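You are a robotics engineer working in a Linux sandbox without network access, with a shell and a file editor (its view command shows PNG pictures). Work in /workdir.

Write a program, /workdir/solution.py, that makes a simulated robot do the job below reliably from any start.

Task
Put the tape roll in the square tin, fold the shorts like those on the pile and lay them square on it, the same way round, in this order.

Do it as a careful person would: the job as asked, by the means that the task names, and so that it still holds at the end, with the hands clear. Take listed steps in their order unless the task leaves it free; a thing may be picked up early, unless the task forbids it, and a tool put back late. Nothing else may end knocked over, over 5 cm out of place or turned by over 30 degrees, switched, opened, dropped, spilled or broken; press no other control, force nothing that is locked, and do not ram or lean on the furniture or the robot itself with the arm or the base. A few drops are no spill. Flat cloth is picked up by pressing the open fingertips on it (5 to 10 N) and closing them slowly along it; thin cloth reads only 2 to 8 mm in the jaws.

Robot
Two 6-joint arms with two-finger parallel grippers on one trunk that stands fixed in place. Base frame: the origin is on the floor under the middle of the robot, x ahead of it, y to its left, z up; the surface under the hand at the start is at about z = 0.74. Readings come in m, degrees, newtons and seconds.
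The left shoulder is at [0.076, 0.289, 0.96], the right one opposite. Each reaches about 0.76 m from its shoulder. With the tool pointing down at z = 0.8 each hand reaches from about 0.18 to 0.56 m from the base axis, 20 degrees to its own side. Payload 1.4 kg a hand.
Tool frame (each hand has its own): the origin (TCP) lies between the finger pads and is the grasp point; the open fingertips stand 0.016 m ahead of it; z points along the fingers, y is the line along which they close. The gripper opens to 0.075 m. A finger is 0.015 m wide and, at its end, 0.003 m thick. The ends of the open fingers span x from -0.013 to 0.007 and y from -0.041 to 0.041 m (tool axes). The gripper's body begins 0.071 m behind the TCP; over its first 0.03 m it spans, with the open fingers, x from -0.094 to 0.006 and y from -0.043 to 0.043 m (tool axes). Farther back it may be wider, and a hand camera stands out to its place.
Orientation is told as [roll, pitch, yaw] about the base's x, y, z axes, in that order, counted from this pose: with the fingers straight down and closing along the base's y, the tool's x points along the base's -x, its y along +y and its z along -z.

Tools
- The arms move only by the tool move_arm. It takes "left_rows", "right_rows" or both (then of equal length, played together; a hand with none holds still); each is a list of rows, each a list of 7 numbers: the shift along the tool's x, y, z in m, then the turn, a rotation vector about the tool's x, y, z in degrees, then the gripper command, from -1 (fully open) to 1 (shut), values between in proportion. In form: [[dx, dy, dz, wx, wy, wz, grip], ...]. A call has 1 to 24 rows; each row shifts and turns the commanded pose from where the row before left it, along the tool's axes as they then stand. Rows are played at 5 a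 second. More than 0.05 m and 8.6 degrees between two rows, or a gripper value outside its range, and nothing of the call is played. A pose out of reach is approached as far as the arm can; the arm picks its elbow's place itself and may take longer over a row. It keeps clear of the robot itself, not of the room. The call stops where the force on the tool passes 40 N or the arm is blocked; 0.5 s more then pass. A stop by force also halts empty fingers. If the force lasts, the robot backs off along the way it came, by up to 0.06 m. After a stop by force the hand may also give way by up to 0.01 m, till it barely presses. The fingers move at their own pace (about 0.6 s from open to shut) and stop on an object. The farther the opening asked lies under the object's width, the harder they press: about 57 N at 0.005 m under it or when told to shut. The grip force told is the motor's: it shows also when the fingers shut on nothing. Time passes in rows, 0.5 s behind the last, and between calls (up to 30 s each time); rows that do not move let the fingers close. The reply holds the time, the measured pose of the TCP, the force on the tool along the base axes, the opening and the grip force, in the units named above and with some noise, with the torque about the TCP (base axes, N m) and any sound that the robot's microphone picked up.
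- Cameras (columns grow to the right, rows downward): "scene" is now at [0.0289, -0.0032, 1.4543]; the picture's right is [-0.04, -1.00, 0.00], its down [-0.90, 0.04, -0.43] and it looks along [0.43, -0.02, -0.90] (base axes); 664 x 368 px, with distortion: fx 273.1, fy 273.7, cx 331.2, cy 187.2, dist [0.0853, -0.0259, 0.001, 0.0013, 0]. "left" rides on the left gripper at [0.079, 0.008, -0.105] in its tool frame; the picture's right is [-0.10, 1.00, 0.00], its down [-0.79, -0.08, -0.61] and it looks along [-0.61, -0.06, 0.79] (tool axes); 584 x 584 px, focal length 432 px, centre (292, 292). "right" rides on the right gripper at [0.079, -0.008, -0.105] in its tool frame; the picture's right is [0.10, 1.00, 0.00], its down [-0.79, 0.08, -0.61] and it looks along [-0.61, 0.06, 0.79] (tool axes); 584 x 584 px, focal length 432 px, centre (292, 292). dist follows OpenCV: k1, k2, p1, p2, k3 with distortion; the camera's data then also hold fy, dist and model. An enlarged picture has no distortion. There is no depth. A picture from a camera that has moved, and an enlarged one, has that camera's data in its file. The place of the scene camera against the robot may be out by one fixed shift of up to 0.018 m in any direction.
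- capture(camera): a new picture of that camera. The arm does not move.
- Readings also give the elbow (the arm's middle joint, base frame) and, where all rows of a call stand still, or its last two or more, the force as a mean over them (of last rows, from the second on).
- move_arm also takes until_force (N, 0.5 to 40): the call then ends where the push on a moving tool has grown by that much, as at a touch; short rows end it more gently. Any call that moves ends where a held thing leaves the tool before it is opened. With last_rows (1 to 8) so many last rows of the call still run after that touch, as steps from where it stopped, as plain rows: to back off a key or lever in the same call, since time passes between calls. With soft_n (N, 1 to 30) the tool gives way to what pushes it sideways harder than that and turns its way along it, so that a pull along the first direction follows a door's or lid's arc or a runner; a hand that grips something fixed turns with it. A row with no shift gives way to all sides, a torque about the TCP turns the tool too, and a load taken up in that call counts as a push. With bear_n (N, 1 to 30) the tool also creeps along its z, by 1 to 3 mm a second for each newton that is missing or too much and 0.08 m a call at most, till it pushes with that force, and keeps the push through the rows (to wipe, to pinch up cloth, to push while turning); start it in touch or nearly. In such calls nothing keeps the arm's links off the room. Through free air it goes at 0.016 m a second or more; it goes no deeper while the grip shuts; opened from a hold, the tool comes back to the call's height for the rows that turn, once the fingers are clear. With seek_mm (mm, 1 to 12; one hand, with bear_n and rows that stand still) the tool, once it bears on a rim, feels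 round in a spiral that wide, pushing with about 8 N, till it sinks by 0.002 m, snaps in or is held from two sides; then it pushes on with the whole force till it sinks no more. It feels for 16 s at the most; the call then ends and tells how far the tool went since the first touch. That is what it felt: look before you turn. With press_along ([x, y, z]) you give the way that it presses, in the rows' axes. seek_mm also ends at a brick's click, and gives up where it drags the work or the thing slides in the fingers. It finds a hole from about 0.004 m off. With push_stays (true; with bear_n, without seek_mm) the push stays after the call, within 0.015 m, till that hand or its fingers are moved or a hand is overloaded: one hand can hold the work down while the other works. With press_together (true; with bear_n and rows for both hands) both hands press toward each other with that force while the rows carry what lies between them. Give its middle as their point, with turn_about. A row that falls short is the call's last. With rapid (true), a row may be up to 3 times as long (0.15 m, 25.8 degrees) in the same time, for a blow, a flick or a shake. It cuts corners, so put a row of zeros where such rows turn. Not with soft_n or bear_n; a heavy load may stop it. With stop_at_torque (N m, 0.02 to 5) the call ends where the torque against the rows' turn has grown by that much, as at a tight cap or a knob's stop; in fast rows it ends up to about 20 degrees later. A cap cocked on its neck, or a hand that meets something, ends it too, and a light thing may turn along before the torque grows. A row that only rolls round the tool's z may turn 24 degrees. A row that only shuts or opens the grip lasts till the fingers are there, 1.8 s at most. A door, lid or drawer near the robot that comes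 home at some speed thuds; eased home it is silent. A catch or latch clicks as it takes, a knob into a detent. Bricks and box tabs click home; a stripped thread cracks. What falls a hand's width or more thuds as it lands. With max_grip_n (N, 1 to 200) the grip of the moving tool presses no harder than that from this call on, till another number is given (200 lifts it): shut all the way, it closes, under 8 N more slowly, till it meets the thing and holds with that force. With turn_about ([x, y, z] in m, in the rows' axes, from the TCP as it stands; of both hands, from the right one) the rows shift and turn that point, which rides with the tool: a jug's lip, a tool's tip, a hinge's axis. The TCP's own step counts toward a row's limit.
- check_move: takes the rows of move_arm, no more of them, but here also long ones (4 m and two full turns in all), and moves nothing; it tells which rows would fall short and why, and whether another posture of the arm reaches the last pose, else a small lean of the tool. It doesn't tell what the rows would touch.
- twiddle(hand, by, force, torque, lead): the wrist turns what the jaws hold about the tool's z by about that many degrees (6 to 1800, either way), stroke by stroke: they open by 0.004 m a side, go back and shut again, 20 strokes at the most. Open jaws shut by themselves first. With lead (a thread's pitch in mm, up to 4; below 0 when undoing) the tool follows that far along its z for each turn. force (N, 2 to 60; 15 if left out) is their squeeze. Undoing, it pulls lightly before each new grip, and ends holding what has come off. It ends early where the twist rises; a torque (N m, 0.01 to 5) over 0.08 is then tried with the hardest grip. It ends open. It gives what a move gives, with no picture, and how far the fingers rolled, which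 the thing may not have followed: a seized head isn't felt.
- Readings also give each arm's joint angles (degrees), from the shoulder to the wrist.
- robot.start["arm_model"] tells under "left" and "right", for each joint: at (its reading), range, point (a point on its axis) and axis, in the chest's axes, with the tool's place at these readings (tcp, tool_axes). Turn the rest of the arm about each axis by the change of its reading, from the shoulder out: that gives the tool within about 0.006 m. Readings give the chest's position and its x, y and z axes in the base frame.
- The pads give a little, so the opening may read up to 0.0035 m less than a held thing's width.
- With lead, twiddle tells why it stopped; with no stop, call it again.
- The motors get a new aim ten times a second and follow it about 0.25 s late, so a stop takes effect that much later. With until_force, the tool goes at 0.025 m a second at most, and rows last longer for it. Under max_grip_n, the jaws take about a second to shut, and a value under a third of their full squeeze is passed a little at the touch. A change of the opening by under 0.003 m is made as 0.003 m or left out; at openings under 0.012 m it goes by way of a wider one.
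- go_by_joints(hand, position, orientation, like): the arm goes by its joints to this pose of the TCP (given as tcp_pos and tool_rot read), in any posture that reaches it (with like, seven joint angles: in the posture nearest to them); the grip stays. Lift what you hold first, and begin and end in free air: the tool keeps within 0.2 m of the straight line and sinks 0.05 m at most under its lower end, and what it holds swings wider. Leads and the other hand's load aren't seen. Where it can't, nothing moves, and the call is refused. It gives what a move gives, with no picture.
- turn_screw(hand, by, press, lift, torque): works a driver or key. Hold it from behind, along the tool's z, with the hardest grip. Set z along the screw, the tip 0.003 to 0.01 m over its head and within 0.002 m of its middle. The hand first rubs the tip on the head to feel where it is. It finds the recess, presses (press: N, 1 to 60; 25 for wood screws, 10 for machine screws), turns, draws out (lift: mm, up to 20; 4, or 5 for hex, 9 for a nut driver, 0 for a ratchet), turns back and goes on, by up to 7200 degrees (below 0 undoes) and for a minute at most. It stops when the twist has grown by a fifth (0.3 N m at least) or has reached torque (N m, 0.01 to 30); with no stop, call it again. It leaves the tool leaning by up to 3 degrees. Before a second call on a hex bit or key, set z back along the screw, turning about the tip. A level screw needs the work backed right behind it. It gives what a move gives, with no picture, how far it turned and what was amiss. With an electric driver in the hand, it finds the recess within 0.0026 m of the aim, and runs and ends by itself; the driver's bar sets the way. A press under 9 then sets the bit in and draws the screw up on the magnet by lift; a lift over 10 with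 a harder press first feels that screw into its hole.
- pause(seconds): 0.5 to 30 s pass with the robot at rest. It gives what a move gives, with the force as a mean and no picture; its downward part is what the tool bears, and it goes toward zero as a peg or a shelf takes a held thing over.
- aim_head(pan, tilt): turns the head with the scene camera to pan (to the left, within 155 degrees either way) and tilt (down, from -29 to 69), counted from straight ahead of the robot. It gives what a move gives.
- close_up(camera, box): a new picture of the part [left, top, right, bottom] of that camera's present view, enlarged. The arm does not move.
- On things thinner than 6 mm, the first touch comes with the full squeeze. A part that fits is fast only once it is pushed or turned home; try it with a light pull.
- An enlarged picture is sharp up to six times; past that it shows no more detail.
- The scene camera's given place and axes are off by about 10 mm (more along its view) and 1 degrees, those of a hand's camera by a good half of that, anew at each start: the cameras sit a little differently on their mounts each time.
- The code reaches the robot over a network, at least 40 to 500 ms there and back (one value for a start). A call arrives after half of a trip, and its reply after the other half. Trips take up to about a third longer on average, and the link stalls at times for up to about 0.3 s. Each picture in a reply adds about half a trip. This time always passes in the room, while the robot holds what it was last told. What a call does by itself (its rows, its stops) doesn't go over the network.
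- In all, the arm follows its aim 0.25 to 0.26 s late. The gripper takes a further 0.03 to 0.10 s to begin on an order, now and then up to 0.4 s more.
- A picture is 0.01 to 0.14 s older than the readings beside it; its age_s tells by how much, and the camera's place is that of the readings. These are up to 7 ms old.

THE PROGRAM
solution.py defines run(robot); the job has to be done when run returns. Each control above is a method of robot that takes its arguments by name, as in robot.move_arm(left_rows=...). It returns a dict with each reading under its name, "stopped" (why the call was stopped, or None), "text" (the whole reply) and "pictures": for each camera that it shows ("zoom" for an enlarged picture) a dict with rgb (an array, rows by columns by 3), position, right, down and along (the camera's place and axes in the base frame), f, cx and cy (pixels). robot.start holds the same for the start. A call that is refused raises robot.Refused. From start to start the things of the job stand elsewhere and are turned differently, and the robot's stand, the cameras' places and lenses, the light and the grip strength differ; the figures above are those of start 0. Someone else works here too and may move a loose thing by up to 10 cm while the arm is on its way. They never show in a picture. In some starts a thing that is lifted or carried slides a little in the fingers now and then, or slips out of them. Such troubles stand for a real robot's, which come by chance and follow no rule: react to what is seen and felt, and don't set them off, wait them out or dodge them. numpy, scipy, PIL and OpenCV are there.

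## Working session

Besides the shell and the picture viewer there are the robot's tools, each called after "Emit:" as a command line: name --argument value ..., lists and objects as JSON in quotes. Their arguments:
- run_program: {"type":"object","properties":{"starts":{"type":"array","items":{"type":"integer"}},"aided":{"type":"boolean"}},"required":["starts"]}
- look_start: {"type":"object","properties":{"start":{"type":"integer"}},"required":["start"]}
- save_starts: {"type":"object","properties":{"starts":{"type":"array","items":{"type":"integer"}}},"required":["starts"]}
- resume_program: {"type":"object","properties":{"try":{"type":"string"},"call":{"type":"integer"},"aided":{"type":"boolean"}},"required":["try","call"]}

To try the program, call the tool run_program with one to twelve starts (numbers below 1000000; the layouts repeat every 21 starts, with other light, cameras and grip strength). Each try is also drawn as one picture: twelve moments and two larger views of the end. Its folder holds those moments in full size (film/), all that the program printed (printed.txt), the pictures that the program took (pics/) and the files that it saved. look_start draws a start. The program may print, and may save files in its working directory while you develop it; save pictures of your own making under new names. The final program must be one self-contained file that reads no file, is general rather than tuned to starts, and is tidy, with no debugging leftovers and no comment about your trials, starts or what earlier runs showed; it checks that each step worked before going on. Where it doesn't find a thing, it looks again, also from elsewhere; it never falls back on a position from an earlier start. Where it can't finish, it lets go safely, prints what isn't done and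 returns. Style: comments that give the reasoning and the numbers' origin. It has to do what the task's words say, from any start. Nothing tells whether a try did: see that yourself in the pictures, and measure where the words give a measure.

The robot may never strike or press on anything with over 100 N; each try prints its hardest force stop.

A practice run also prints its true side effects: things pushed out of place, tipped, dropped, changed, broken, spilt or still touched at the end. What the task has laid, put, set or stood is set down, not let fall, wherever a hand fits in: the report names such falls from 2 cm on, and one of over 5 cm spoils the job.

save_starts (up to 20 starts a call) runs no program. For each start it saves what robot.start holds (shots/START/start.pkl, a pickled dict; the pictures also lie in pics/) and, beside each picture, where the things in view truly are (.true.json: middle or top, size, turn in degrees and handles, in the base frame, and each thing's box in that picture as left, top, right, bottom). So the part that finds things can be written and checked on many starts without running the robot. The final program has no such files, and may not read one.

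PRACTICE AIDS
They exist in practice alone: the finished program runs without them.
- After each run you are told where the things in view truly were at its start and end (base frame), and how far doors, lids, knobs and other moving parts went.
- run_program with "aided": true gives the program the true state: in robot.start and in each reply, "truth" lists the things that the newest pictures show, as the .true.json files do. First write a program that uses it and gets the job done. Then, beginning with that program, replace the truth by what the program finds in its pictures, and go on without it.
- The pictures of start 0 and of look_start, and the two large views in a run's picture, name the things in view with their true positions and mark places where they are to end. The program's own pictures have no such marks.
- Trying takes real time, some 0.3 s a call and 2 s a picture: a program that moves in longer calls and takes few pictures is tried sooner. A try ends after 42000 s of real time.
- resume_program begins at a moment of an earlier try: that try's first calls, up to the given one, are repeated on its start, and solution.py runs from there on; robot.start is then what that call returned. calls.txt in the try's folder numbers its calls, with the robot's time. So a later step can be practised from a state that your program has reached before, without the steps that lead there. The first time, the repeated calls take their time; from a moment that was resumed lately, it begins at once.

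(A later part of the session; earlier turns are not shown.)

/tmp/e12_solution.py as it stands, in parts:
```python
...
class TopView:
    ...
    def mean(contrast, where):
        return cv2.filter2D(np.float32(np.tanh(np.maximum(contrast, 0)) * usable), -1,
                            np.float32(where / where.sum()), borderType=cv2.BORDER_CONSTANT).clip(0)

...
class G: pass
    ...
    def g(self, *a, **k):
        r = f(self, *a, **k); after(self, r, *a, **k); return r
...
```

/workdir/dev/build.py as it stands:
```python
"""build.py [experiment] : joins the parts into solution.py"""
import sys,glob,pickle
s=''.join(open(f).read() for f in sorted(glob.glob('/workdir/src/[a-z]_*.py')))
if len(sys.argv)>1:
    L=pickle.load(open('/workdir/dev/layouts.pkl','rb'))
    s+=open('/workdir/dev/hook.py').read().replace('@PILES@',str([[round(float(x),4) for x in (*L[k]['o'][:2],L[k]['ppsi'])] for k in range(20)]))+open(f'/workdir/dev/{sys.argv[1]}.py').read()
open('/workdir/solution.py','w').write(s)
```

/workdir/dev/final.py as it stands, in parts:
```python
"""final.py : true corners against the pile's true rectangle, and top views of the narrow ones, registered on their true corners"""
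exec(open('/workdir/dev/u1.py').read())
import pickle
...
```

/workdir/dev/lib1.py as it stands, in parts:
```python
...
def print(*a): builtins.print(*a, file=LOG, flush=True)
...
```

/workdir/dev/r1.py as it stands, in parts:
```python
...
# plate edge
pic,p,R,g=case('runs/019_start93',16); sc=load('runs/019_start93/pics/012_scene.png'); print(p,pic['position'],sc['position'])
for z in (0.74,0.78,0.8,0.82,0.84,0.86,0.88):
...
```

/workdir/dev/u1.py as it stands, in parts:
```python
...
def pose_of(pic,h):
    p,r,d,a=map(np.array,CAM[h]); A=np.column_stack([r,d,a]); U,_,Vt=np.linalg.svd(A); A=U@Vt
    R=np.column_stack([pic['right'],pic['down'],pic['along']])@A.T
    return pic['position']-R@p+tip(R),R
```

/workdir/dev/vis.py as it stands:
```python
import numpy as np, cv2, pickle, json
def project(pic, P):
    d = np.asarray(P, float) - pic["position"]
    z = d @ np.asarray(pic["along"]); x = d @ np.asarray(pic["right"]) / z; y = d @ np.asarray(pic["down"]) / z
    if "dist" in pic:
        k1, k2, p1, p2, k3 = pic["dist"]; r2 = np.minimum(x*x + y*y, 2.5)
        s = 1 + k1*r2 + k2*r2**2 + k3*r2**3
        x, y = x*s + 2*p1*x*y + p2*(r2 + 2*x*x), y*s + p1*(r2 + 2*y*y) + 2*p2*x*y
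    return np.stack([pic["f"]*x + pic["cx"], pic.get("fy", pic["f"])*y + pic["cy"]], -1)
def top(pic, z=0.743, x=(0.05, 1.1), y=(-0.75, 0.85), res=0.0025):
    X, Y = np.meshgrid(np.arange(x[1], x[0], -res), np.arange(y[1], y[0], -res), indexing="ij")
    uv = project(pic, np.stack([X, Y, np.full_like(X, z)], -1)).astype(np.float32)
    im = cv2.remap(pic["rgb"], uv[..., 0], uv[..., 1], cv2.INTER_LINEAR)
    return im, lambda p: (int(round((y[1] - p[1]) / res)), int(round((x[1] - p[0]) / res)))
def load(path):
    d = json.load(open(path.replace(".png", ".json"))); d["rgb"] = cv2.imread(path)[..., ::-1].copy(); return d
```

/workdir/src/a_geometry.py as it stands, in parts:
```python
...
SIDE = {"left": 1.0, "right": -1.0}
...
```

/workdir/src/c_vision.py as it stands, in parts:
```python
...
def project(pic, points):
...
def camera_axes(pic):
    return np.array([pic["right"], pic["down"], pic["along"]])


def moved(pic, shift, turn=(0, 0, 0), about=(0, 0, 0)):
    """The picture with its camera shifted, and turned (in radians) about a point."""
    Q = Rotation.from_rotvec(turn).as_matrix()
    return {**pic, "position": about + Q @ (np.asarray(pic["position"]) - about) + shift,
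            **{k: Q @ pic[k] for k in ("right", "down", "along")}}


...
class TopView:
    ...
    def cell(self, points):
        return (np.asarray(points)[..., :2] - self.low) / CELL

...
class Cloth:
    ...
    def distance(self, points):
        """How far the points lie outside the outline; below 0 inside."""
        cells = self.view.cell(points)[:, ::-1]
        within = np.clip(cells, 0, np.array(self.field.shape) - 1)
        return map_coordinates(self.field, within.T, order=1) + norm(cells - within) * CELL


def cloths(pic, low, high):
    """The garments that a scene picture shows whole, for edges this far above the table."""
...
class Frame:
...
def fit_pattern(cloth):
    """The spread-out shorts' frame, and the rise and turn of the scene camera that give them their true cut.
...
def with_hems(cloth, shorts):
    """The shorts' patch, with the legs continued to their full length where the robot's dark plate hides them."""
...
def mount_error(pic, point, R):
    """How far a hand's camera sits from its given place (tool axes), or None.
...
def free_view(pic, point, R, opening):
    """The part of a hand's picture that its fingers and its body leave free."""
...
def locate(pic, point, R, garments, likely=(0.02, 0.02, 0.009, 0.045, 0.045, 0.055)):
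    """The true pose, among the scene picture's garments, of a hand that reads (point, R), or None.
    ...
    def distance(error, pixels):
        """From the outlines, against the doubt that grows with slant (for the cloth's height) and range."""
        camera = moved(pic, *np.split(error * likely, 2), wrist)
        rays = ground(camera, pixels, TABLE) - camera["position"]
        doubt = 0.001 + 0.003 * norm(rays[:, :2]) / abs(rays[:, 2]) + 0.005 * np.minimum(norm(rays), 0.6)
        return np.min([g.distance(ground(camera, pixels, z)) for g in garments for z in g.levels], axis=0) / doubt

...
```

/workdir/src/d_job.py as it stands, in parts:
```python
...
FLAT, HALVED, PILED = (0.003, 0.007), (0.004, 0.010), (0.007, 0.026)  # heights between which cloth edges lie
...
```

```bash
cd /workdir && cat src/c_vision.py
```

```text
# -------------------------------------------------------------------- vision

LENGTH = 0.47  # of the shorts, from the waist edge to the hems
# Their cut: one half of the outline, (along, across) from the middle of the waist edge round to the crotch.
PATTERN = np.array([(0, 0), (0, 0.15), (0.009, 0.195), (-0.038, 0.196), (-0.1, 0.232), (-0.18, 0.264),
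                    (-0.25, 0.28), (-0.283, 0.283), (-0.305, 0.298), (-LENGTH, 0.314), (-LENGTH, 0.036),
                    (-0.298, 0.017), (-0.281, 0)])
PLATE = 0.16  # the dark plate that carries the arms juts out this far, 0.11 above the table
CELL = 0.002  # of a top view: a little finer than the scene camera's pixels on the table


def project(pic, points):
    d = np.asarray(points, float) - pic["position"]
    depth = np.maximum(d @ pic["along"], 1e-3)
    x, y = d @ pic["right"] / depth, d @ pic["down"] / depth
    if "dist" in pic:
        k1, k2, p1, p2, k3 = pic["dist"]
        r2 = np.minimum(x * x + y * y, 2.5)  # outside the picture the polynomial would fold back
        s = 1 + k1 * r2 + k2 * r2 ** 2 + k3 * r2 ** 3
        x, y = x * s + 2 * p1 * x * y + p2 * (r2 + 2 * x * x), y * s + p1 * (r2 + 2 * y * y) + 2 * p2 * x * y
    return np.stack([pic["f"] * x + pic["cx"], pic.get("fy", pic["f"]) * y + pic["cy"]], -1)


def ground(pic, pixels, z):
    """Where the rays through pixels of an undistorted picture meet the height z."""
    x, y = ((pixels - [pic["cx"], pic["cy"]]) / pic["f"]).T
    rays = pic["along"] + np.outer(x, pic["right"]) + np.outer(y, pic["down"])
    return pic["position"] + rays * ((z - pic["position"][2]) / np.minimum(rays[:, 2], -1e-3))[:, None]


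def on_table(pic):
    """The place on the table for each pixel."""
    shape = pic["rgb"].shape
    return ground(pic, np.indices(shape[:2])[::-1].reshape(2, -1).T, TABLE).reshape(shape)


def camera_axes(pic):
    return np.array([pic["right"], pic["down"], pic["along"]])


def moved(pic, shift, turn=(0, 0, 0), about=(0, 0, 0)):
    """The picture with its camera shifted, and turned (in radians) about a point."""
    Q = Rotation.from_rotvec(turn).as_matrix()
    return {**pic, "position": about + Q @ (np.asarray(pic["position"]) - about) + shift,
            **{k: Q @ pic[k] for k in ("right", "down", "along")}}


def channels(rgb):
    return np.moveaxis(cv2.GaussianBlur(np.asarray(rgb, np.float32), (0, 0), 0.8), -1, 0)


def blue(rgb):
    """Cloth. The colour tests are ratios, for any light, with a floor against grain."""
    r, g, b = channels(rgb)
    return np.uint8(b - np.maximum(r, g) > 7 + 0.11 * b)


def red(rgb):
    r, g, b = channels(rgb)
    return np.uint8(r - np.maximum(g, b) > 8 + 0.3 * r)


def square(size):
    return np.ones((size, size), np.uint8)


class TopView:
    """A picture redrawn from above, as if all in it lay at the height z."""

    def __init__(self, pic, z, low=(0.05, -0.7), high=(1.05, 0.8)):
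        self.pic, self.low = pic, np.array(low[:2])
        X, Y = np.meshgrid(np.arange(low[0], high[0], CELL), np.arange(low[1], high[1], CELL))
        pixels = np.float32(project(pic, np.stack([X, Y, np.full_like(X, z)], -1)))
        self.seen = cv2.remap(pic.get("free", np.ones(pic["rgb"].shape[:2], np.uint8)), pixels, None, cv2.INTER_NEAREST)
        self.rgb = cv2.remap(np.float32(pic["rgb"]), pixels, None, cv2.INTER_LINEAR)

    def cell(self, points):
        return (np.asarray(points)[..., :2] - self.low) / CELL

    def place(self, cells):
        xy = self.low + np.asarray(cells, float) * CELL
        return np.concatenate([xy, np.zeros_like(xy[..., :1])], -1)


def find_tape(pic, **region):
    """The middle of the red ring, 0.05 across and 0.019 high, or None."""
    view = TopView(pic, TABLE + 0.01, **region)
    rings = cv2.findContours(red(view.rgb), cv2.RETR_EXTERNAL, cv2.CHAIN_APPROX_NONE)[0]
    found = []
    for ring in rings:
        m = cv2.moments(cv2.convexHull(ring))
        area = m["m00"] * CELL ** 2  # 0.002 from above, more with its side in view
        if 0.0012 < area < 0.0045 and cv2.minEnclosingCircle(ring)[1] * CELL < 0.045:
            found.append((abs(area - 0.0025), view.place([m["m10"] / m["m00"], m["m01"] / m["m00"]])))
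    return min(found, key=lambda f: f[0])[1] if found else None


def find_tin(pic, least, **region):
    """The middle and heading of the tin, or None.

    Its colour is much like the table's, so it is found by its rim: four edges
    in a square of 0.108, 0.03 up, round a plain floor. Four clear edges score 1.
    """
    view = TopView(pic, TABLE + 0.03, **region)
    usable = cv2.erode(view.seen & ~(blue(view.rgb) | red(view.rgb)), square(7))
    gy, gx = np.gradient(np.log(channels(view.rgb)[0] + 15) / 0.05)
    X, Y = np.meshgrid(*[np.arange(-40, 41) * CELL] * 2)

    def mean(contrast, where):
        return cv2.filter2D(np.float32(np.tanh(np.maximum(contrast, 0)) * usable), -1,
                            np.float32(where / where.sum()), borderType=cv2.BORDER_CONSTANT).clip(0)

    clutter = mean(np.hypot(gx, gy), np.hypot(X, Y) < 0.03)
    best = None
    for heading in range(-45, 45, 5):
        sides = [mean(abs(c * gx + s * gy) - abs(c * gy - s * gx),
                      (abs(c * X + s * Y - 0.054) < 0.0026) & (abs(c * Y - s * X) < 0.046))
                 for c, s, _ in (axes(heading + a)[0] for a in (0, 90, 180, 270))]
        _, score, _, cell = cv2.minMaxLoc(np.mean(np.sqrt(sides), axis=0) ** 2 - 0.5 * clutter)
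        if score > least:
            least, best = score, (view.place(cell), heading)
    return best


class Cloth:
    """A patch of cloth in a scene picture, taken as an upright slab between two heights."""

    def __init__(self, view, contour, levels):
        self.view, self.levels = view, levels
        self.outline = view.place(contour[:, 0])
        self.area = cv2.contourArea(contour) * CELL ** 2
        self.mask = mask = cv2.drawContours(np.zeros_like(view.seen), [contour], 0, 1, -1)
        outside, inside = (cv2.distanceTransform(m, cv2.DIST_L2, cv2.DIST_MASK_PRECISE) for m in (1 - mask, mask))
        self.field = cv2.GaussianBlur(outside - inside, (0, 0), 1.0) * CELL

    def distance(self, points):
        """How far the points lie outside the outline; below 0 inside."""
        cells = self.view.cell(points)[:, ::-1]
        within = np.clip(cells, 0, np.array(self.field.shape) - 1)
        return map_coordinates(self.field, within.T, order=1) + norm(cells - within) * CELL


def cloths(pic, low, high):
    """The garments that a scene picture shows whole, for edges this far above the table."""
    views = [TopView(pic, TABLE + z) for z in (low, high)]
    mask = cv2.morphologyEx(blue(views[0].rgb) & blue(views[1].rgb), cv2.MORPH_OPEN, square(3))
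    found = [Cloth(views[0], c, (TABLE + low, TABLE + high))
             for c in cv2.findContours(mask, cv2.RETR_EXTERNAL, cv2.CHAIN_APPROX_NONE)[0]
             if cv2.contourArea(c) * CELL ** 2 > 0.04]  # folded shorts cover 0.07 square metres
    return [c for c in found if views[0].seen[cv2.dilate(c.mask, square(5)) > 0].all()]


def edge(outline, out, start, end):
    """A point on the outline's side that faces `out`, between two fractions of its breadth, and its normal."""
    along = outline @ np.cross(Z, out)
    cuts = along.min() + np.ptp(along) * np.linspace(start, end, 16)
    strips = (outline[(along >= a) & (along <= b)] for a, b in zip(cuts, cuts[1:]))
    points = np.array([strip[np.argmax(strip @ out)] for strip in strips if len(strip)])
    dx, dy, x, y = cv2.fitLine(np.float32(points[:, :2] * 1000), cv2.DIST_HUBER, 0, 0.01, 0.001)[:, 0]
    normal = np.array([dy, -dx, 0], float)
    return np.array([x, y, 0]) / 1000, normal * np.sign(normal @ out)


class Frame:
    """Level axes that lie with a garment: u toward the waistband, v to the left."""

    def __init__(self, cloth, origin, heading):
        self.cloth, self.origin, self.heading = cloth, origin, heading
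        self.u, self.v = axes(heading)

    def point(self, u, v, z=TABLE):
        return at(self.origin + u * self.u + v * self.v, z)

    def coordinates(self, points):
        return (points - self.origin) @ self.u, (points - self.origin) @ self.v

    def crossings(self, cloth, u, within=0.004):
        """The v of the points of a cloth's outline that lie at this u."""
        along, across = self.coordinates(cloth.outline)
        if abs(along - u).min() >= within:
            raise Failed("the shorts don't lie where they did")
        return across[abs(along - u) < within]


def pile_frame(cloth):
    """From the pile's near left corner, where its two folds meet.

    The heading comes from the left and far sides: the near one also shows the lower pair.
    """
    outline = cloth.outline
    u, v = axes(min(range(-44, 45), key=lambda a: np.prod(np.ptp(outline @ np.transpose(axes(a)), axis=0))))
    near, _ = edge(outline, -u, 0.1, 0.8)
    left, to_left = edge(outline, v, 0.15, 0.85)
    _, ahead = edge(outline, u, 0.5, 0.92)  # the waistband is the left part of the far side
    heading = (heading_of(to_left) - 90 + heading_of(ahead)) / 2
    u, v = axes(heading)
    return Frame(cloth, (near @ u) * u + (left @ v) * v, heading)


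def fit_pattern(cloth):
    """The spread-out shorts' frame, and the rise and turn of the scene camera that give them their true cut.

    Uncorrected, that camera's errors stretch or shrink lengths on the table by some per cent.
    """
    camera = cloth.view.pic["position"]
    rays = cloth.outline[::8] + cloth.levels[0] * Z - camera
    corners, sides = PATTERN[:-1], np.diff(PATTERN, axis=0)

    def mismatch(x):
        turned = Rotation.from_rotvec(at(x[4:], 0)).apply(rays)
        points = camera + turned * (rays[:, 2:] - x[3]) / turned[:, 2:]
        along, across = Frame(cloth, at(x, 0), x[2]).coordinates(points)
        offsets = np.c_[along, abs(across)][:, None] - corners
        feet = np.clip((offsets * sides).sum(-1) / norm(sides) ** 2, 0, 1)[..., None] * sides
        return np.r_[norm(offsets - feet).min(axis=1), 0.1 * x[3:]]

    waist, ahead = edge(cloth.outline, axes(0)[0], 0.38, 0.62)
    x = [*waist[:2], heading_of(ahead), 0, 0, 0]
    for stray in (0.01, 0.002):  # hidden or rumpled parts lie farther off, and count little
        x = least_squares(mismatch, x, x_scale=[1, 1, 100, 1, 1, 1], loss="cauchy", f_scale=stray).x
    return Frame(cloth, at(x, 0), x[2]), x[3], at(x[4:], 0)


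def with_hems(cloth, shorts):
    """The shorts' patch, with the legs continued to their full length where the robot's dark plate hides them."""
    view = cloth.view
    bright = channels(view.rgb).min(axis=0)
    hidden = np.uint8(bright < 0.5 * np.median(bright[cv2.dilate(cloth.mask, square(21)) > cloth.mask]))
    hidden = cv2.dilate(cv2.morphologyEx(hidden & ~blue(view.rgb), cv2.MORPH_OPEN, square(11)), square(9))
    rows, columns = np.indices(hidden.shape)
    u, v = shorts.coordinates(view.place(np.stack([columns, rows], -1)))
    mask = cloth.mask.copy()
    strips = np.round(v / CELL)
    legs = np.unique(strips[(mask > 0) & (cv2.dilate(hidden, square(7)) > 0)])
    mask[(hidden > 0) & np.isin(strips, legs) & (u > -LENGTH) & (u < -LENGTH / 2)] = 1
    return Cloth(view, max(cv2.findContours(mask, cv2.RETR_EXTERNAL, cv2.CHAIN_APPROX_NONE)[0], key=len), cloth.levels)


def mount_error(pic, point, R):
    """How far a hand's camera sits from its given place (tool axes), or None.

    It is the shift that puts the open fingertips where they show against cloth.
    """
    tips = np.array([point - tip(R) + R @ [0.007, y, 0.016] for y in (-0.039, 0.039)])
    bright = channels(pic["rgb"]).max(axis=0)
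    cloth = cv2.medianBlur(blue(pic["rgb"]), 5)
    if not cloth.any():
        return None
    dark = cv2.morphologyEx(np.uint8(bright < np.median(bright[cloth > 0])) & ~cloth, cv2.MORPH_OPEN, square(7))
    seen = []
    for corner in project(pic, tips).astype(int) - 80:  # a centimetre of error is about 30 pixels
        window = dark[corner[1]:corner[1] + 200, corner[0]:corner[0] + 160]
        _, labels, stats, _ = cv2.connectedComponentsWithStats(window)
        if len(stats) < 2:
            return None
        rows, columns = np.nonzero(labels == 1 + np.argmax(stats[1:, cv2.CC_STAT_AREA]))
        seen.append(corner + [columns[rows < rows.min() + 4].mean(), rows.min() - 1])
    fit = least_squares(lambda d: (project(moved(pic, R @ d), tips) - seen).ravel(), np.zeros(3), x_scale=0.01)
    return fit.x if abs(fit.fun).max() < 8 else None


def free_view(pic, point, R, opening):
    """The part of a hand's picture that its fingers and its body leave free."""
    def pixels(corners):
        return project(pic, point - tip(R) + np.array(corners) @ R.T).astype(np.int32)

    free = np.zeros(pic["rgb"].shape[:2], np.uint8)
    free[4:pixels([[0.006, 0, -0.045]])[0, 1], 4:-4] = 1
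    finger = np.array([[0.007, 0.037, 0.016], [0.007, 0.042, 0.016], [-0.013, 0.036, 0.016],
                       [-0.05, 0.034, -0.06], [0.007, 0.066, -0.045]]) - [0, (OPEN - opening) / 2, 0]
    for side in (-1, 1):
        hull = cv2.convexHull(pixels(finger * [1, side, 1]))
        cv2.polylines(cv2.fillPoly(free, [hull], 0), [hull], True, 0, 30)
    return free


def cloth_mask(pic):
    """The cloth in a hand's picture, and where it could show."""
    cloth = cv2.medianBlur(blue(pic["rgb"]), 7)
    bright = channels(pic["rgb"]).max(axis=0)
    bright /= np.percentile(bright[cloth > 0], 70) if cloth.any() else 255
    hidden = PLATE + (0.07 if pic["position"][0] < PLATE + 0.04 else -0.04)  # seen from behind, it hides more
    plate = np.uint8((bright < 0.7) & (on_table(pic)[..., 0] < hidden)) & ~cloth
    free = pic["free"] & ~cv2.dilate(cv2.morphologyEx(plate, cv2.MORPH_OPEN, square(17)), square(21))
    # Deep shade on cloth and the gaps between its layers are too dark to show a colour.
    cloth |= (bright < 0.2) & cv2.dilate(cloth, square(61))
    cloth |= cv2.morphologyEx(cloth, cv2.MORPH_CLOSE, square(31)) & (bright < 0.5)
    patches = cv2.connectedComponents(free & ~cloth)[1]
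    cloth |= (np.bincount(patches.ravel(), (bright < 0.5).ravel() - 0.9) > 0)[patches]
    patches = cv2.connectedComponents(cv2.morphologyEx(cloth & free, cv2.MORPH_CLOSE, square(9)))[1]
    large = np.bincount(patches.ravel(), blue(pic["rgb"]).ravel()) > 2000  # not the blue specks about the room
    return np.uint8(large[patches] & (patches > 0)), cv2.erode(free, square(5))


def fringe(pic, point):
    """How many pixels of cloth show between the lifted fingertips and the bare table.

    A held edge is drawn in to the jaws; a ply that they have missed hangs far below them.
    """
    column, row = project(pic, point).astype(int)
    cloth = cv2.morphologyEx(cv2.medianBlur(blue(pic["rgb"]), 7), cv2.MORPH_CLOSE, square(11))[:row - 10]
    patches = cv2.connectedComponents(1 - cloth)[1]
    bare = np.argwhere(np.isin(patches, patches[0]) & (patches > 0))
    return norm(bare - [row, column]).min(initial=row)


def locate(pic, point, R, garments, likely=(0.02, 0.02, 0.009, 0.045, 0.045, 0.055)):
    """The true pose, among the scene picture's garments, of a hand that reads (point, R), or None.

    The hand is shifted, and turned about its wrist, where most of its error
    arises, till the cloth's edges in its picture fall on their outlines.
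    The likely sizes of shift and turn are in m and radians.
    """
    cloth, free = cloth_mask(pic)
    wrist = point - (HAND + WRIST / 2) * R[:, 2]

    def sample(mask, spacing):
        pixels = np.argwhere(mask)[:, ::-1]
        return pixels[np.unique(pixels // spacing @ [1000, 1], return_index=True)[1]]

    def distance(error, pixels):
        """From the outlines, against the doubt that grows with slant (for the cloth's height) and range."""
        camera = moved(pic, *np.split(error * likely, 2), wrist)
        rays = ground(camera, pixels, TABLE) - camera["position"]
        doubt = 0.001 + 0.003 * norm(rays[:, :2]) / abs(rays[:, 2]) + 0.005 * np.minimum(norm(rays), 0.6)
        return np.min([g.distance(ground(camera, pixels, z)) for g in garments for z in g.levels], axis=0) / doubt

    area, rim = sample(free, 20), sample((cv2.dilate(cloth, square(3)) - cloth) & free, 10)
    if len(rim) < 25:
        return None
    sign = np.where(cloth[area[:, 1], area[:, 0]], 1, -1)

    def refined(error):
        """Neighbours on an edge err alike, so each counts half; the arctangent mutes strays, gently at first."""
        for reach in (2, 1):
            fit = least_squares(lambda e: np.r_[reach * np.arctan(distance(e, rim) / 2 / reach), e], error, max_nfev=20)
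            error = fit.x
        return fit

    # An outline with steps in it nearly fits in several ways, so the best of many guesses are all followed up.
    guesses = sorted(np.random.default_rng(0).normal(size=(400, 6)) * [1.5, 1.5, 1, 1, 1, 1],
                     key=lambda error: np.clip(distance(error, area) * sign, 0, 3).sum() + error @ error)
    fit = min(map(refined, guesses[:12]), key=lambda f: f.cost)
    shift, turn = np.split(fit.x * likely, 2)
    Q = Rotation.from_rotvec(turn).as_matrix()
    fitting = np.mean(abs(distance(fit.x, rim)) < 1.5)
    effect = np.c_[np.eye(3), np.cross(np.eye(3), point - wrist).T] * likely
    unsure = np.sqrt(np.diag(effect @ np.linalg.inv(fit.jac.T @ fit.jac) @ effect.T))  # large along a lone edge
    return (wrist + shift + Q @ (point - wrist), Q @ R) if fitting > 0.7 and unsure.max() < 0.009 else None
```

View /workdir/runs/108_start429/film.png

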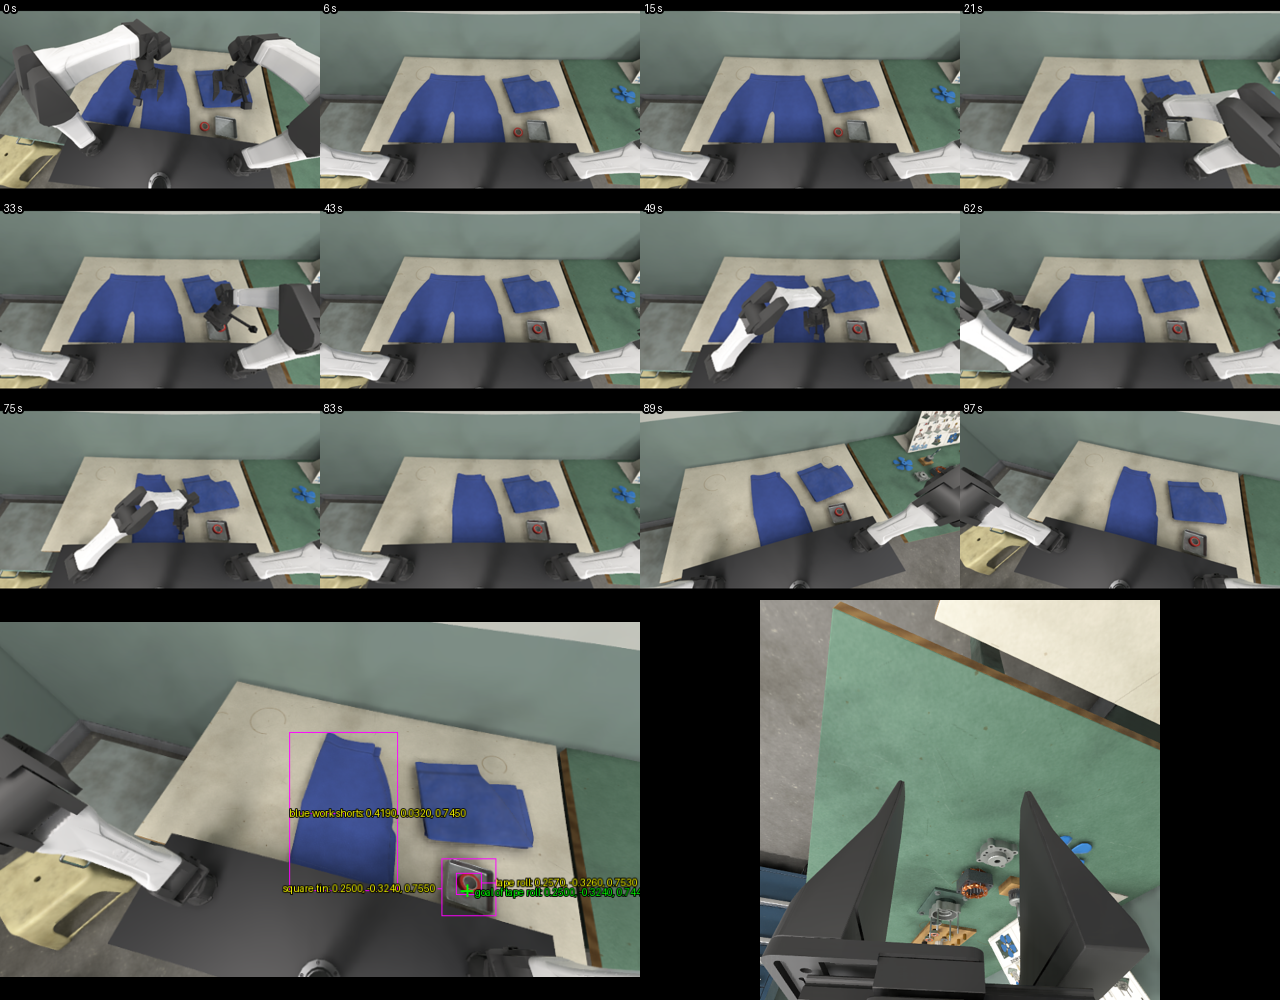

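```bash
cd /workdir && cat > solution.py <<'EOF'
def run(robot):
    print(robot.start["text"])
    raise SystemError("probe")
EOF
python - <<'EOF'
import cv2,numpy as np
d='/workdir/runs/108_start432/pics/'
n='062_left 067_left 072_left 077_left 082_left 086_left 090_left 093_left 097_left 124_left 129_left 133_left'.split()
ims=[cv2.resize(cv2.imread(d+k+'.png'),(350,350)) for k in n]
for i,k in zip(ims,n): cv2.putText(i,k,(3,14),0,0.5,(0,0,255),2)
cv2.imwrite('/workdir/m0.png',np.vstack([np.hstack(ims[i:i+4]) for i in (0,4,8)]))
EOF
```

```text
(no output)
```

Emit:
resume_program --try "108_start429" --call 47

```text
start 429: the program crashed; ended at 75 s after 0 calls; force stops 0; side effects: none; picture: runs/109_start429/film.png
truly, at the start (base frame, m): tape roll middle [0.24, -0.218, 0.749], turned -35.0 degrees; tin top [0.25, -0.324, 0.744], turned -4.0 degrees; blue work shorts middle [0.425, 0.165, 0.743], its own corners (two of the hem, then the upper outer ends) [[0.2, 0.491, 0.747], [0.174, -0.143, 0.746], [0.658, -0.043, 0.747], [0.673, 0.349, 0.751]], the middle of its top edge [0.666, 0.155, 0.742], 100% lying open; square tin middle [0.25, -0.324, 0.755], turned -4.0 degrees; folded work shorts middle [0.508, -0.341, 0.764], turned -79.0 degrees; folded work shorts middle [0.504, -0.346, 0.748], turned -81.0 degrees
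truly, at the end (base frame, m): tape roll middle [0.257, -0.326, 0.753], turned -75.0 degrees; tin top [0.25, -0.324, 0.744], turned -4.0 degrees; blue work shorts middle [0.419, 0.032, 0.745], its own corners (two of the hem, then the upper outer ends) [[0.178, -0.13, 0.753], [0.174, -0.143, 0.743], [0.658, -0.044, 0.745], [0.657, -0.02, 0.756]], the middle of its top edge [0.666, 0.154, 0.748], 52% lying open; square tin middle [0.25, -0.324, 0.755], turned -4.0 degrees; folded work shorts middle [0.508, -0.341, 0.764], turned -79.0 degrees; folded work shorts middle [0.504, -0.346, 0.748], turned -81.0 degrees
time: 74.7
left_tcp_pos: [0.2323, -0.1341, 0.7689]
left_tool_rot: [-8.3, 8.0, -5.5]
left_force: [0.8, -0.2, 0.1]
left_wrist_torque: [0.01, 0.0, 0.01]
left_width: 0.0
left_finger_force: 38.7
left_joint angles: [60.0, 58.7, 0.0, 67.7, 51.4, 78.7, 55.3]
left_elbow: [0.183, 0.087, 1.0969]
right_tcp_pos: [0.139, -0.593, 1.0081]
right_tool_rot: [-0.3, -10.1, -74.3]
right_force: [-0.7, 0.2, -1.0]
right_wrist_torque: [0.03, -0.01, -0.01]
right_width: 0.075
right_finger_force: 0.1
right_joint angles: [-74.7, 7.4, 0.0, 89.4, 73.1, 90.3, -0.4]
right_elbow: [0.074, -0.352, 1.2221]
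left joints allow a turn about the tool's z of: [110.0, -60.0]
chest position: [0.0001, -0.0001, 0.96]
chest axes: [[1.0, 0.0, 0.0], [0.0, 1.0, 0.0], [0.0, 0.0, 1.0]]
head pan, tilt: [0.0, 60.1]
stopped in row 20 (left hand): the held thing left the tool; the commanded pose is now the measured one
Traceback (most recent call last):
  File "solution.py", line 3, in run
    raise SystemError("probe")
SystemError: probe
```

View /workdir/m0.png

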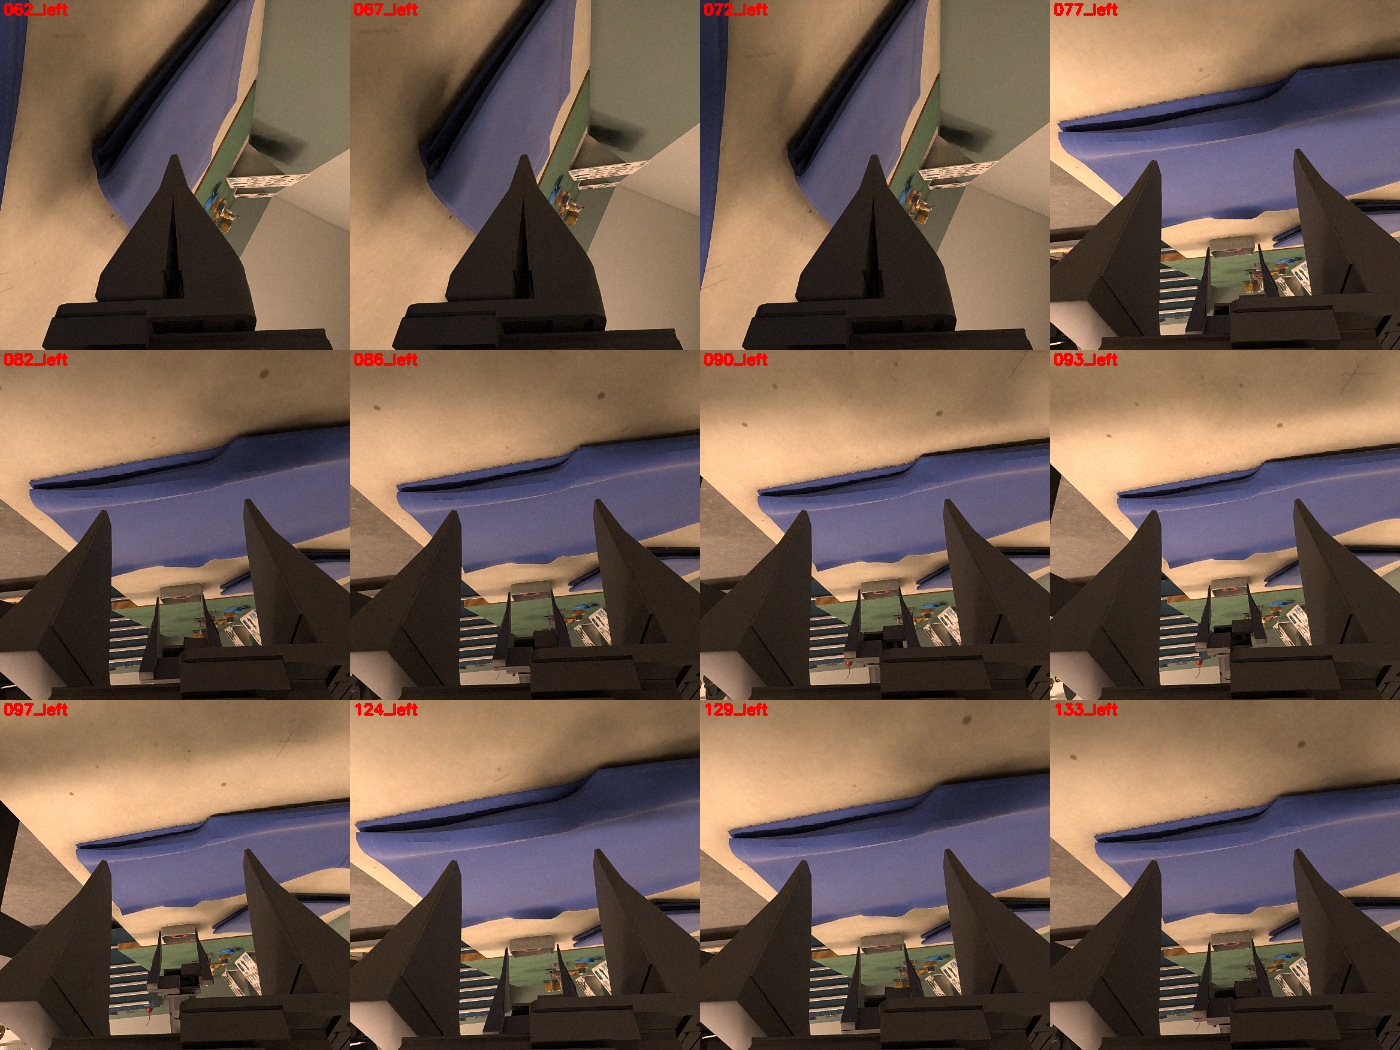

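```bash
cd /workdir && python dev/build.py && cat dev/u1.py; ls dev | tr '\n' ' '; cat runs/108_start432/pics/077_left.json
```

```text
import sys; sys.path.insert(0,'/workdir/dev')
import glob
exec(''.join(open(f).read() for f in sorted(glob.glob('/workdir/src/[a-z]_*.py'))))
from vis import load
import json
CAM={'left':([0.079,0.008,-0.105],[-0.10,1,0],[-0.79,-0.08,-0.61],[-0.61,-0.06,0.79]),'right':([0.079,-0.008,-0.105],[0.10,1,0],[-0.79,0.08,-0.61],[-0.61,0.06,0.79])}
def pose_of(pic,h):
    p,r,d,a=map(np.array,CAM[h]); A=np.column_stack([r,d,a]); U,_,Vt=np.linalg.svd(A); A=U@Vt
    R=np.column_stack([pic['right'],pic['down'],pic['along']])@A.T
    return pic['position']-R@p+tip(R),R
areas.py build.py calib.py chain.py chain2.py chain3.py dry.py dry10.py dry11.py dry12.py dry2.py dry3.py dry4.py dry5.py dry6.py dry7.py dry8.py dry9.py drylib.py e1.py e10.py e11.py e12.py e13.py e14.py e15.py e16.py e17.py e18.py e19.py e2.py e20.py e21.py e22.py e23.py e24.py e25.py e2b.py e3.py e4.py e5.py e6.py e7.py e8.py e9.py ed.py end_091.txt end_092.txt end_093.txt end_094.txt end_095.txt end_103.txt end_108.txt ends.txt endt.py f1.py faults.py feat.pkl feat.py feat2.py feat3.py final.py flat.pkl fold1.py fr.py gap.py grow.py halt.py hem.npy hem.py hem2.py hem3.py hem4.py hist.py hook.py kin.py layouts.pkl lib0.py lib1.py lifts.pkl loc.py loc2.py loc3.py loc4.py loc5.py loc6.py loc7.py logs.sh m2.py mid.py mont.py n1.py n2.py n3.py opt.py opt3.py opt4.py own.npy p1.py p2.py p3.py p4.py p5.py p5b.py p6.py p7.py par.npy par1.npy par2.npy piles.py pin.py plan1.pkl ply.py q1.py q2.py q3.py q4.py q5.py q6.py r1.py r2.py r3.py rect.py reg.py reg2.py reg3.py rm.py sc1.py sc2.py sc3.py see1.py see2.py slid.py swt.py t1.py t2.py t3.py t4.py t5.py t6.py t7.py thr.py tin1.py tops.py trace.py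 tw.py tw2.py u1.py v.sh var.py vis.py w1.py w2.py w3.py w4.py w5.py w6.py w7.py w8.py w9.py {"position": [0.4282, 0.3582, 0.8829], "right": [0.9965, -0.0, 0.0835], "down": [-0.0743, -0.4556, 0.8871], "along": [0.0379, -0.8903, -0.454], "f": 432.0, "cx": 292.0, "cy": 292.0, "age_s": 0.046}
```

```bash
cd /workdir && cat dev/loc7.py | head -40; cat > dev/loc8.py <<'EOF'
exec(open('/workdir/dev/u1.py').read())
src=open('/workdir/src/c_vision.py').read(); src=src[src.index('def locate'):]
exec(src.replace("    return (wrist + shift","    global INFO; INFO=dict(fitting=fitting,unsure=unsure,x=fit.x,rim=rim,d=distance(fit.x,rim),cloth=cloth,free=free,cam=moved(pic,shift,turn,wrist),p=wrist + shift + Q @ (point - wrist)-point)\n    return (wrist + shift"))
d=sys.argv[1]+'/pics/'; 
first_=load(d+'005_scene.png'); _,rise,turn=fit_pattern(max(cloths(moved(first_,0),*FLAT),key=lambda c:c.area)); turn=camera_axes(first_)@turn
fix=lambda p: moved(p,rise*Z,turn@camera_axes(p),p['position'])
print('rise',rise,'turn',np.degrees(turn))
mp=moved(load(sorted(glob.glob(d+'*_left.png'))[1]),0); mount=mount_error(mp,*pose_of(mp,'left')); print('mount',mount)
shorts=fit_pattern(max(cloths(fix(load(d+sys.argv[2]+'_scene.png')),*FLAT),key=lambda c:c.area))[0]
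pic=fix(load(d+sys.argv[3]+'_scene.png')); g=with_hems(max(cloths(pic,*HALVED),key=lambda c:c.area),shorts),min(cloths(pic,*PILED),key=lambda c:c.area)
ims=[]
for n in sys.argv[4:]:
    p=moved(load(d+n+'_left.png'),0); point,R=pose_of(p,'left'); p=moved(p,R@mount); p['free']=free_view(p,point,R,0.075)
    r=locate(p,point,R,g); print(n,r is not None,INFO['fitting'].round(2),(INFO['unsure']*1000).round(1),INFO['x'].round(2),(1000*INFO['p']).round(1))
    im=p['rgb'].copy(); im[INFO['free']==0]//=2
    for (x,y),e in zip(INFO['rim'],INFO['d']): cv2.circle(im,(int(x),int(y)),3,(0,255,0) if abs(e)<1.5 else (255,0,0),-1)
    for c in g:
        for z in c.levels:
            for x,y in project(INFO['cam'],c.outline+z*Z): 
                if abs(x)<1000 and abs(y)<1000: cv2.circle(im,(int(x),int(y)),1,(255,255,0),-1)
    ims.append(im)
top=np.uint8(g[0].view.rgb).copy()
for c in g: cv2.polylines(top,[np.int32(c.view.cell(c.outline))],True,(255,255,0),1)
ims=ims[:2]+[cv2.resize(top[250:550,100:400],(584,584))]
cv2.imwrite('m0.png',np.hstack(ims)[...,::-1])
EOF
python dev/loc8.py runs/108_start432 038 059 077 082 086 090 093 097
```

```text
exec(open('/workdir/dev/loc.py').read().split('if __name__')[0])
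import pickle
exec(re.sub(r'    return \(wrist \+.*','    return np.r_[wrist+shift+Q@(point-wrist)-point,turn,fit.cost]',src[src.index('def locate'):]).replace('def locate','def locate2').replace('[:12]','[:4]').replace('(400,','(150,'))
V=[(0.007,0.026),(0.007,0.030),(0.007,0.034),(0.003,0.030),(0.011,0.030)]
def one(a):
    cv2.setNumThreads(1); pic,p,R,g=case(*a); out=[]
    if abs(R[2,1])<0.4: return None
    for v in V: g[1].levels=TABLE+np.array(v); out.append(locate2(pic,p,R,g))
    return R[2,1]>0,out,a
from multiprocessing import Pool
out=[o for o in Pool(2).map(one,list(pickle.load(open('/tmp/l_new.pkl','rb')))) if o]
np.set_printoptions(suppress=True,linewidth=200,precision=1)
for side in (True,False):
    A=np.array([o for s,o,_ in out if s==side])*[1000,1000,1000,57,57,57,1]; print(side,len(A),[a for s,_,a in out if s==side][0])
    for i,v in enumerate(V): print(v,A[:,i].mean(0),A[:,i].std(0))
rise 0.005986227565200246 turn [ 0.6351981  -0.63518184  0.36891476]
mount [ 0.00365536 -0.00015555  0.00443703]
077 False 0.45 [2.4 2.2 1.4] [ 0.27  0.46 -0.87 -1.3   0.48  0.03] [ 1.7 -1.3 -2.8]
082 False 0.43 [2.8 2.2 1.4] [ 0.48  0.25 -0.35 -0.74  0.85  0.  ] [ 2.6 -1.2 -0.6]
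086 False 0.45 [4.2 1.7 1.2] [ 0.08  1.    0.29 -0.95 -0.14  0.65] [ 5.9 12.8  6.6]
090 False 0.44 [3.5 2.  1.2] [-0.19  0.41  0.05 -0.59 -0.04  0.61] [-0.5  3.9  2.8]
093 False 0.53 [3.4 2.1 1.2] [ 0.99  1.75  0.29 -0.86 -2.29  2.05] [48.4 31.2  9. ]
097 False 0.45 [4.3 3.  1.5] [ 1.25  1.73 -0.06 -1.15 -0.79  1.06] [36.7 26.5  4.9]
```

View /workdir/m0.png

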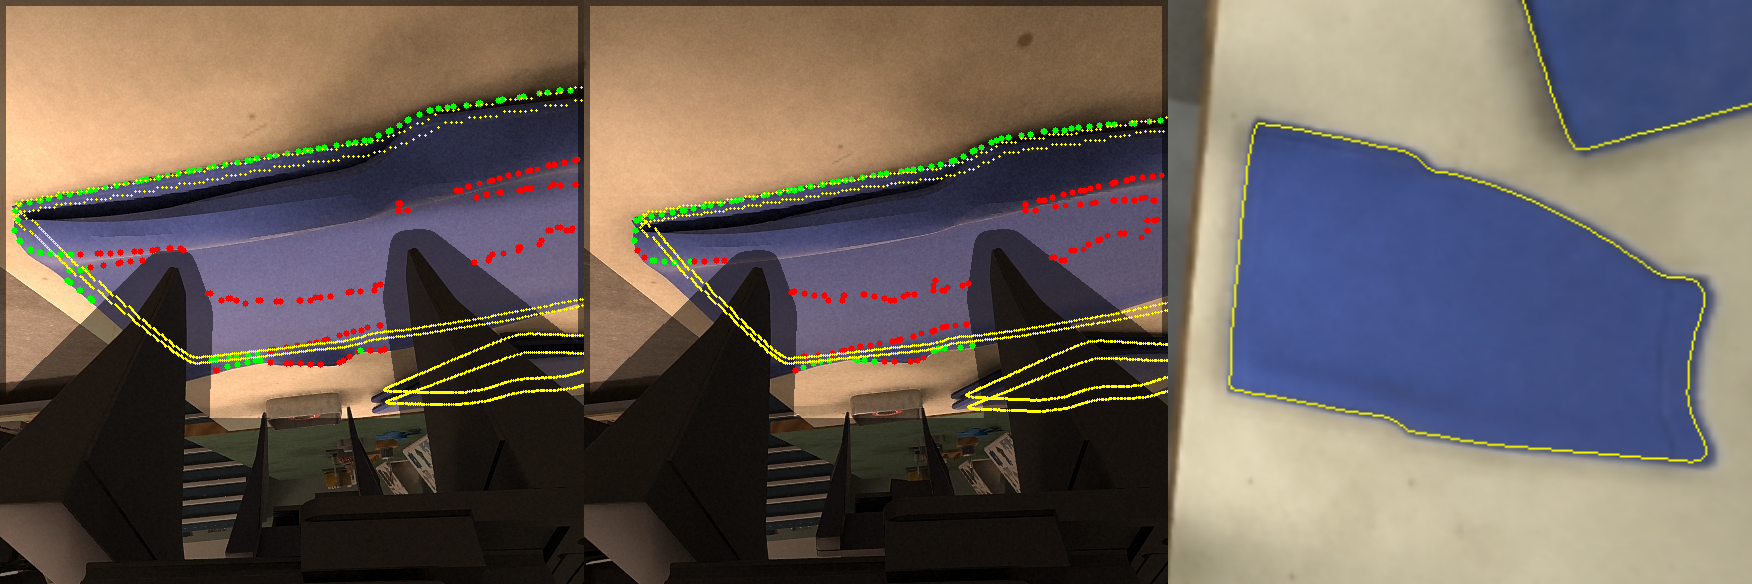

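```bash
cd /workdir && cat > /tmp/wb.py <<'EOF'
exec(open('/workdir/dev/u1.py').read())
rows=[]
for d in sorted(glob.glob('runs/09[1-5]_start*')+glob.glob('runs/10[38]_start*')):
    for h in SIDE:
        fs=sorted(glob.glob(f'{d}/pics/*_{h}.png'))[1:]; G=[];T=[]
        for f in fs:
            im=cv2.imread(f)[...,::-1].astype(float)
            g=im[-40:,200:400].mean((0,1)); G.append(np.r_[g[0]/g[1],g[2]/g[1],g[1]])
            top=im[:250].reshape(-1,3); top=top[(top[:,0]>top[:,2]*0.9)&(top[:,1]>90)&(top.max(1)<245)]
            if len(top)>5000: t=top.mean(0); T.append([t[0]/t[1],t[2]/t[1]])
        G=np.array(G); rows.append((d[5:],h,*np.median(G,0),*G.std(0)[:2],*np.median(T,0)))
rows.sort(key=lambda r:r[2]/r[3])
for r in rows[:5]+rows[5:-8:16]+rows[-8:]: print(r[0],r[1],np.round(r[2:],3))
A=np.array([r[2:] for r in rows]); print(np.corrcoef(A[:,0]/A[:,1],A[:,5]/A[:,6])[0,1],A.mean(0).round(3))
EOF
python /tmp/wb.py
```

```text
numpy/_core/fromnumeric.py:3860: RuntimeWarning: Mean of empty slice.
  return _methods._mean(a, axis=axis, dtype=dtype,
numpy/_core/_methods.py:144: RuntimeWarning: invalid value encountered in scalar divide
  ret = ret.dtype.type(ret / rcount)
Traceback (most recent call last):
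  File "/tmp/wb.py", line 11, in <module>
    G=np.array(G); rows.append((d[5:],h,*np.median(G,0),*G.std(0)[:2],*np.median(T,0)))
                               ^^^^^^^^^^^^^^^^^^^^^^^^^^^^^^^^^^^^^^^^^^^^^^^^^^^^^^^
TypeError: Value after * must be an iterable, not numpy.float64
```

```bash
cd /workdir && sed -i 's/        G=np.array(G); rows/        if not T: continue\n        G=np.array(G); rows/' /tmp/wb.py && python /tmp/wb.py
```

```text
095_start335 left [8.2000e-01 1.1270e+00 7.0753e+01 3.2000e-02 1.1000e-01 9.0200e-01
 9.3100e-01]
108_start427 left [8.5100e-01 1.0860e+00 3.8163e+01 3.1000e-02 5.9000e-02 9.0900e-01
 9.4600e-01]
091_start338 right [ 0.828  1.026 31.714  0.032  0.132  0.926  0.942]
093_start378 left [9.5000e-01 1.1710e+00 3.9788e+01 2.7000e-02 9.3000e-02 1.0090e+00
 9.2300e-01]
093_start390 left [8.5000e-01 1.0410e+00 6.2036e+01 3.4000e-02 6.4000e-02 9.1900e-01
 9.3300e-01]
092_start357 right [ 0.871  1.036 36.289  0.039  0.126  0.93   0.955]
094_start398 left [9.6700e-01 1.0270e+00 4.3768e+01 1.8000e-02 5.2000e-02 9.9500e-01
 9.2000e-01]
092_start355 left [9.7000e-01 1.0080e+00 4.0438e+01 2.5000e-02 8.6000e-02 1.0120e+00
 9.0100e-01]
093_start383 right [9.2800e-01 9.3900e-01 3.3256e+01 2.3000e-02 1.4100e-01 9.9200e-01
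 8.9200e-01]
108_start429 right [9.9300e-01 9.8300e-01 5.8387e+01 2.0000e-02 8.5000e-02 1.0150e+00
 9.1400e-01]
103_start413 left [9.9300e-01 9.6100e-01 5.4999e+01 3.0000e-02 9.7000e-02 9.9400e-01
 8.8800e-01]
092_start377 left [1.0010e+00 9.4800e-01 3.3754e+01 9.0000e-03 2.9000e-02 9.8000e-01
 8.7200e-01]
091_start356 left [1.0050e+00 9.3500e-01 4.6346e+01 2.6000e-02 8.3000e-02 9.9500e-01
 8.6900e-01]
091_start341 left [9.8600e-01 8.8800e-01 4.9752e+01 1.8000e-02 3.6000e-02 9.8200e-01
 8.3300e-01]
103_start416 left [1.050e+00 9.180e-01 7.574e+01 2.000e-02 7.300e-02 1.082e+00 8.520e-01]
103_start414 right [1.0400e+00 8.6600e-01 4.0386e+01 2.6000e-02 1.3800e-01 1.0860e+00
 8.1900e-01]
094_start392 left [1.0910e+00 9.0500e-01 3.8107e+01 6.0000e-03 1.8000e-02 1.1040e+00
 8.3300e-01]
093_start396 right [1.0450e+00 8.5300e-01 2.9834e+01 1.4000e-02 4.4000e-02 1.0680e+00
 8.1000e-01]
092_start377 right [1.0780e+00 8.7700e-01 4.0817e+01 5.0000e-03 1.3000e-02 1.0670e+00
 8.2300e-01]
095_start366 right [1.0440e+00 8.4900e-01 3.7727e+01 1.4000e-02 3.0000e-02 1.0620e+00
 8.3600e-01]
092_start366 right [1.0450e+00 8.4600e-01 3.7009e+01 1.4000e-02 2.8000e-02 1.0610e+00
 8.3600e-01]
091_start347 right [1.1240e+00 8.2400e-01 4.7184e+01 2.0000e-02 3.4000e-02 1.1290e+00
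 8.0600e-01]
108_start432 left [1.2870e+00 7.8000e-01 3.8973e+01 2.0000e-02 1.9000e-02 1.2710e+00
 7.4100e-01]
0.9176552938434586 [9.7900e-01 9.5300e-01 4.1283e+01 1.8000e-02 5.4000e-02 1.0060e+00
 8.8100e-01]
```

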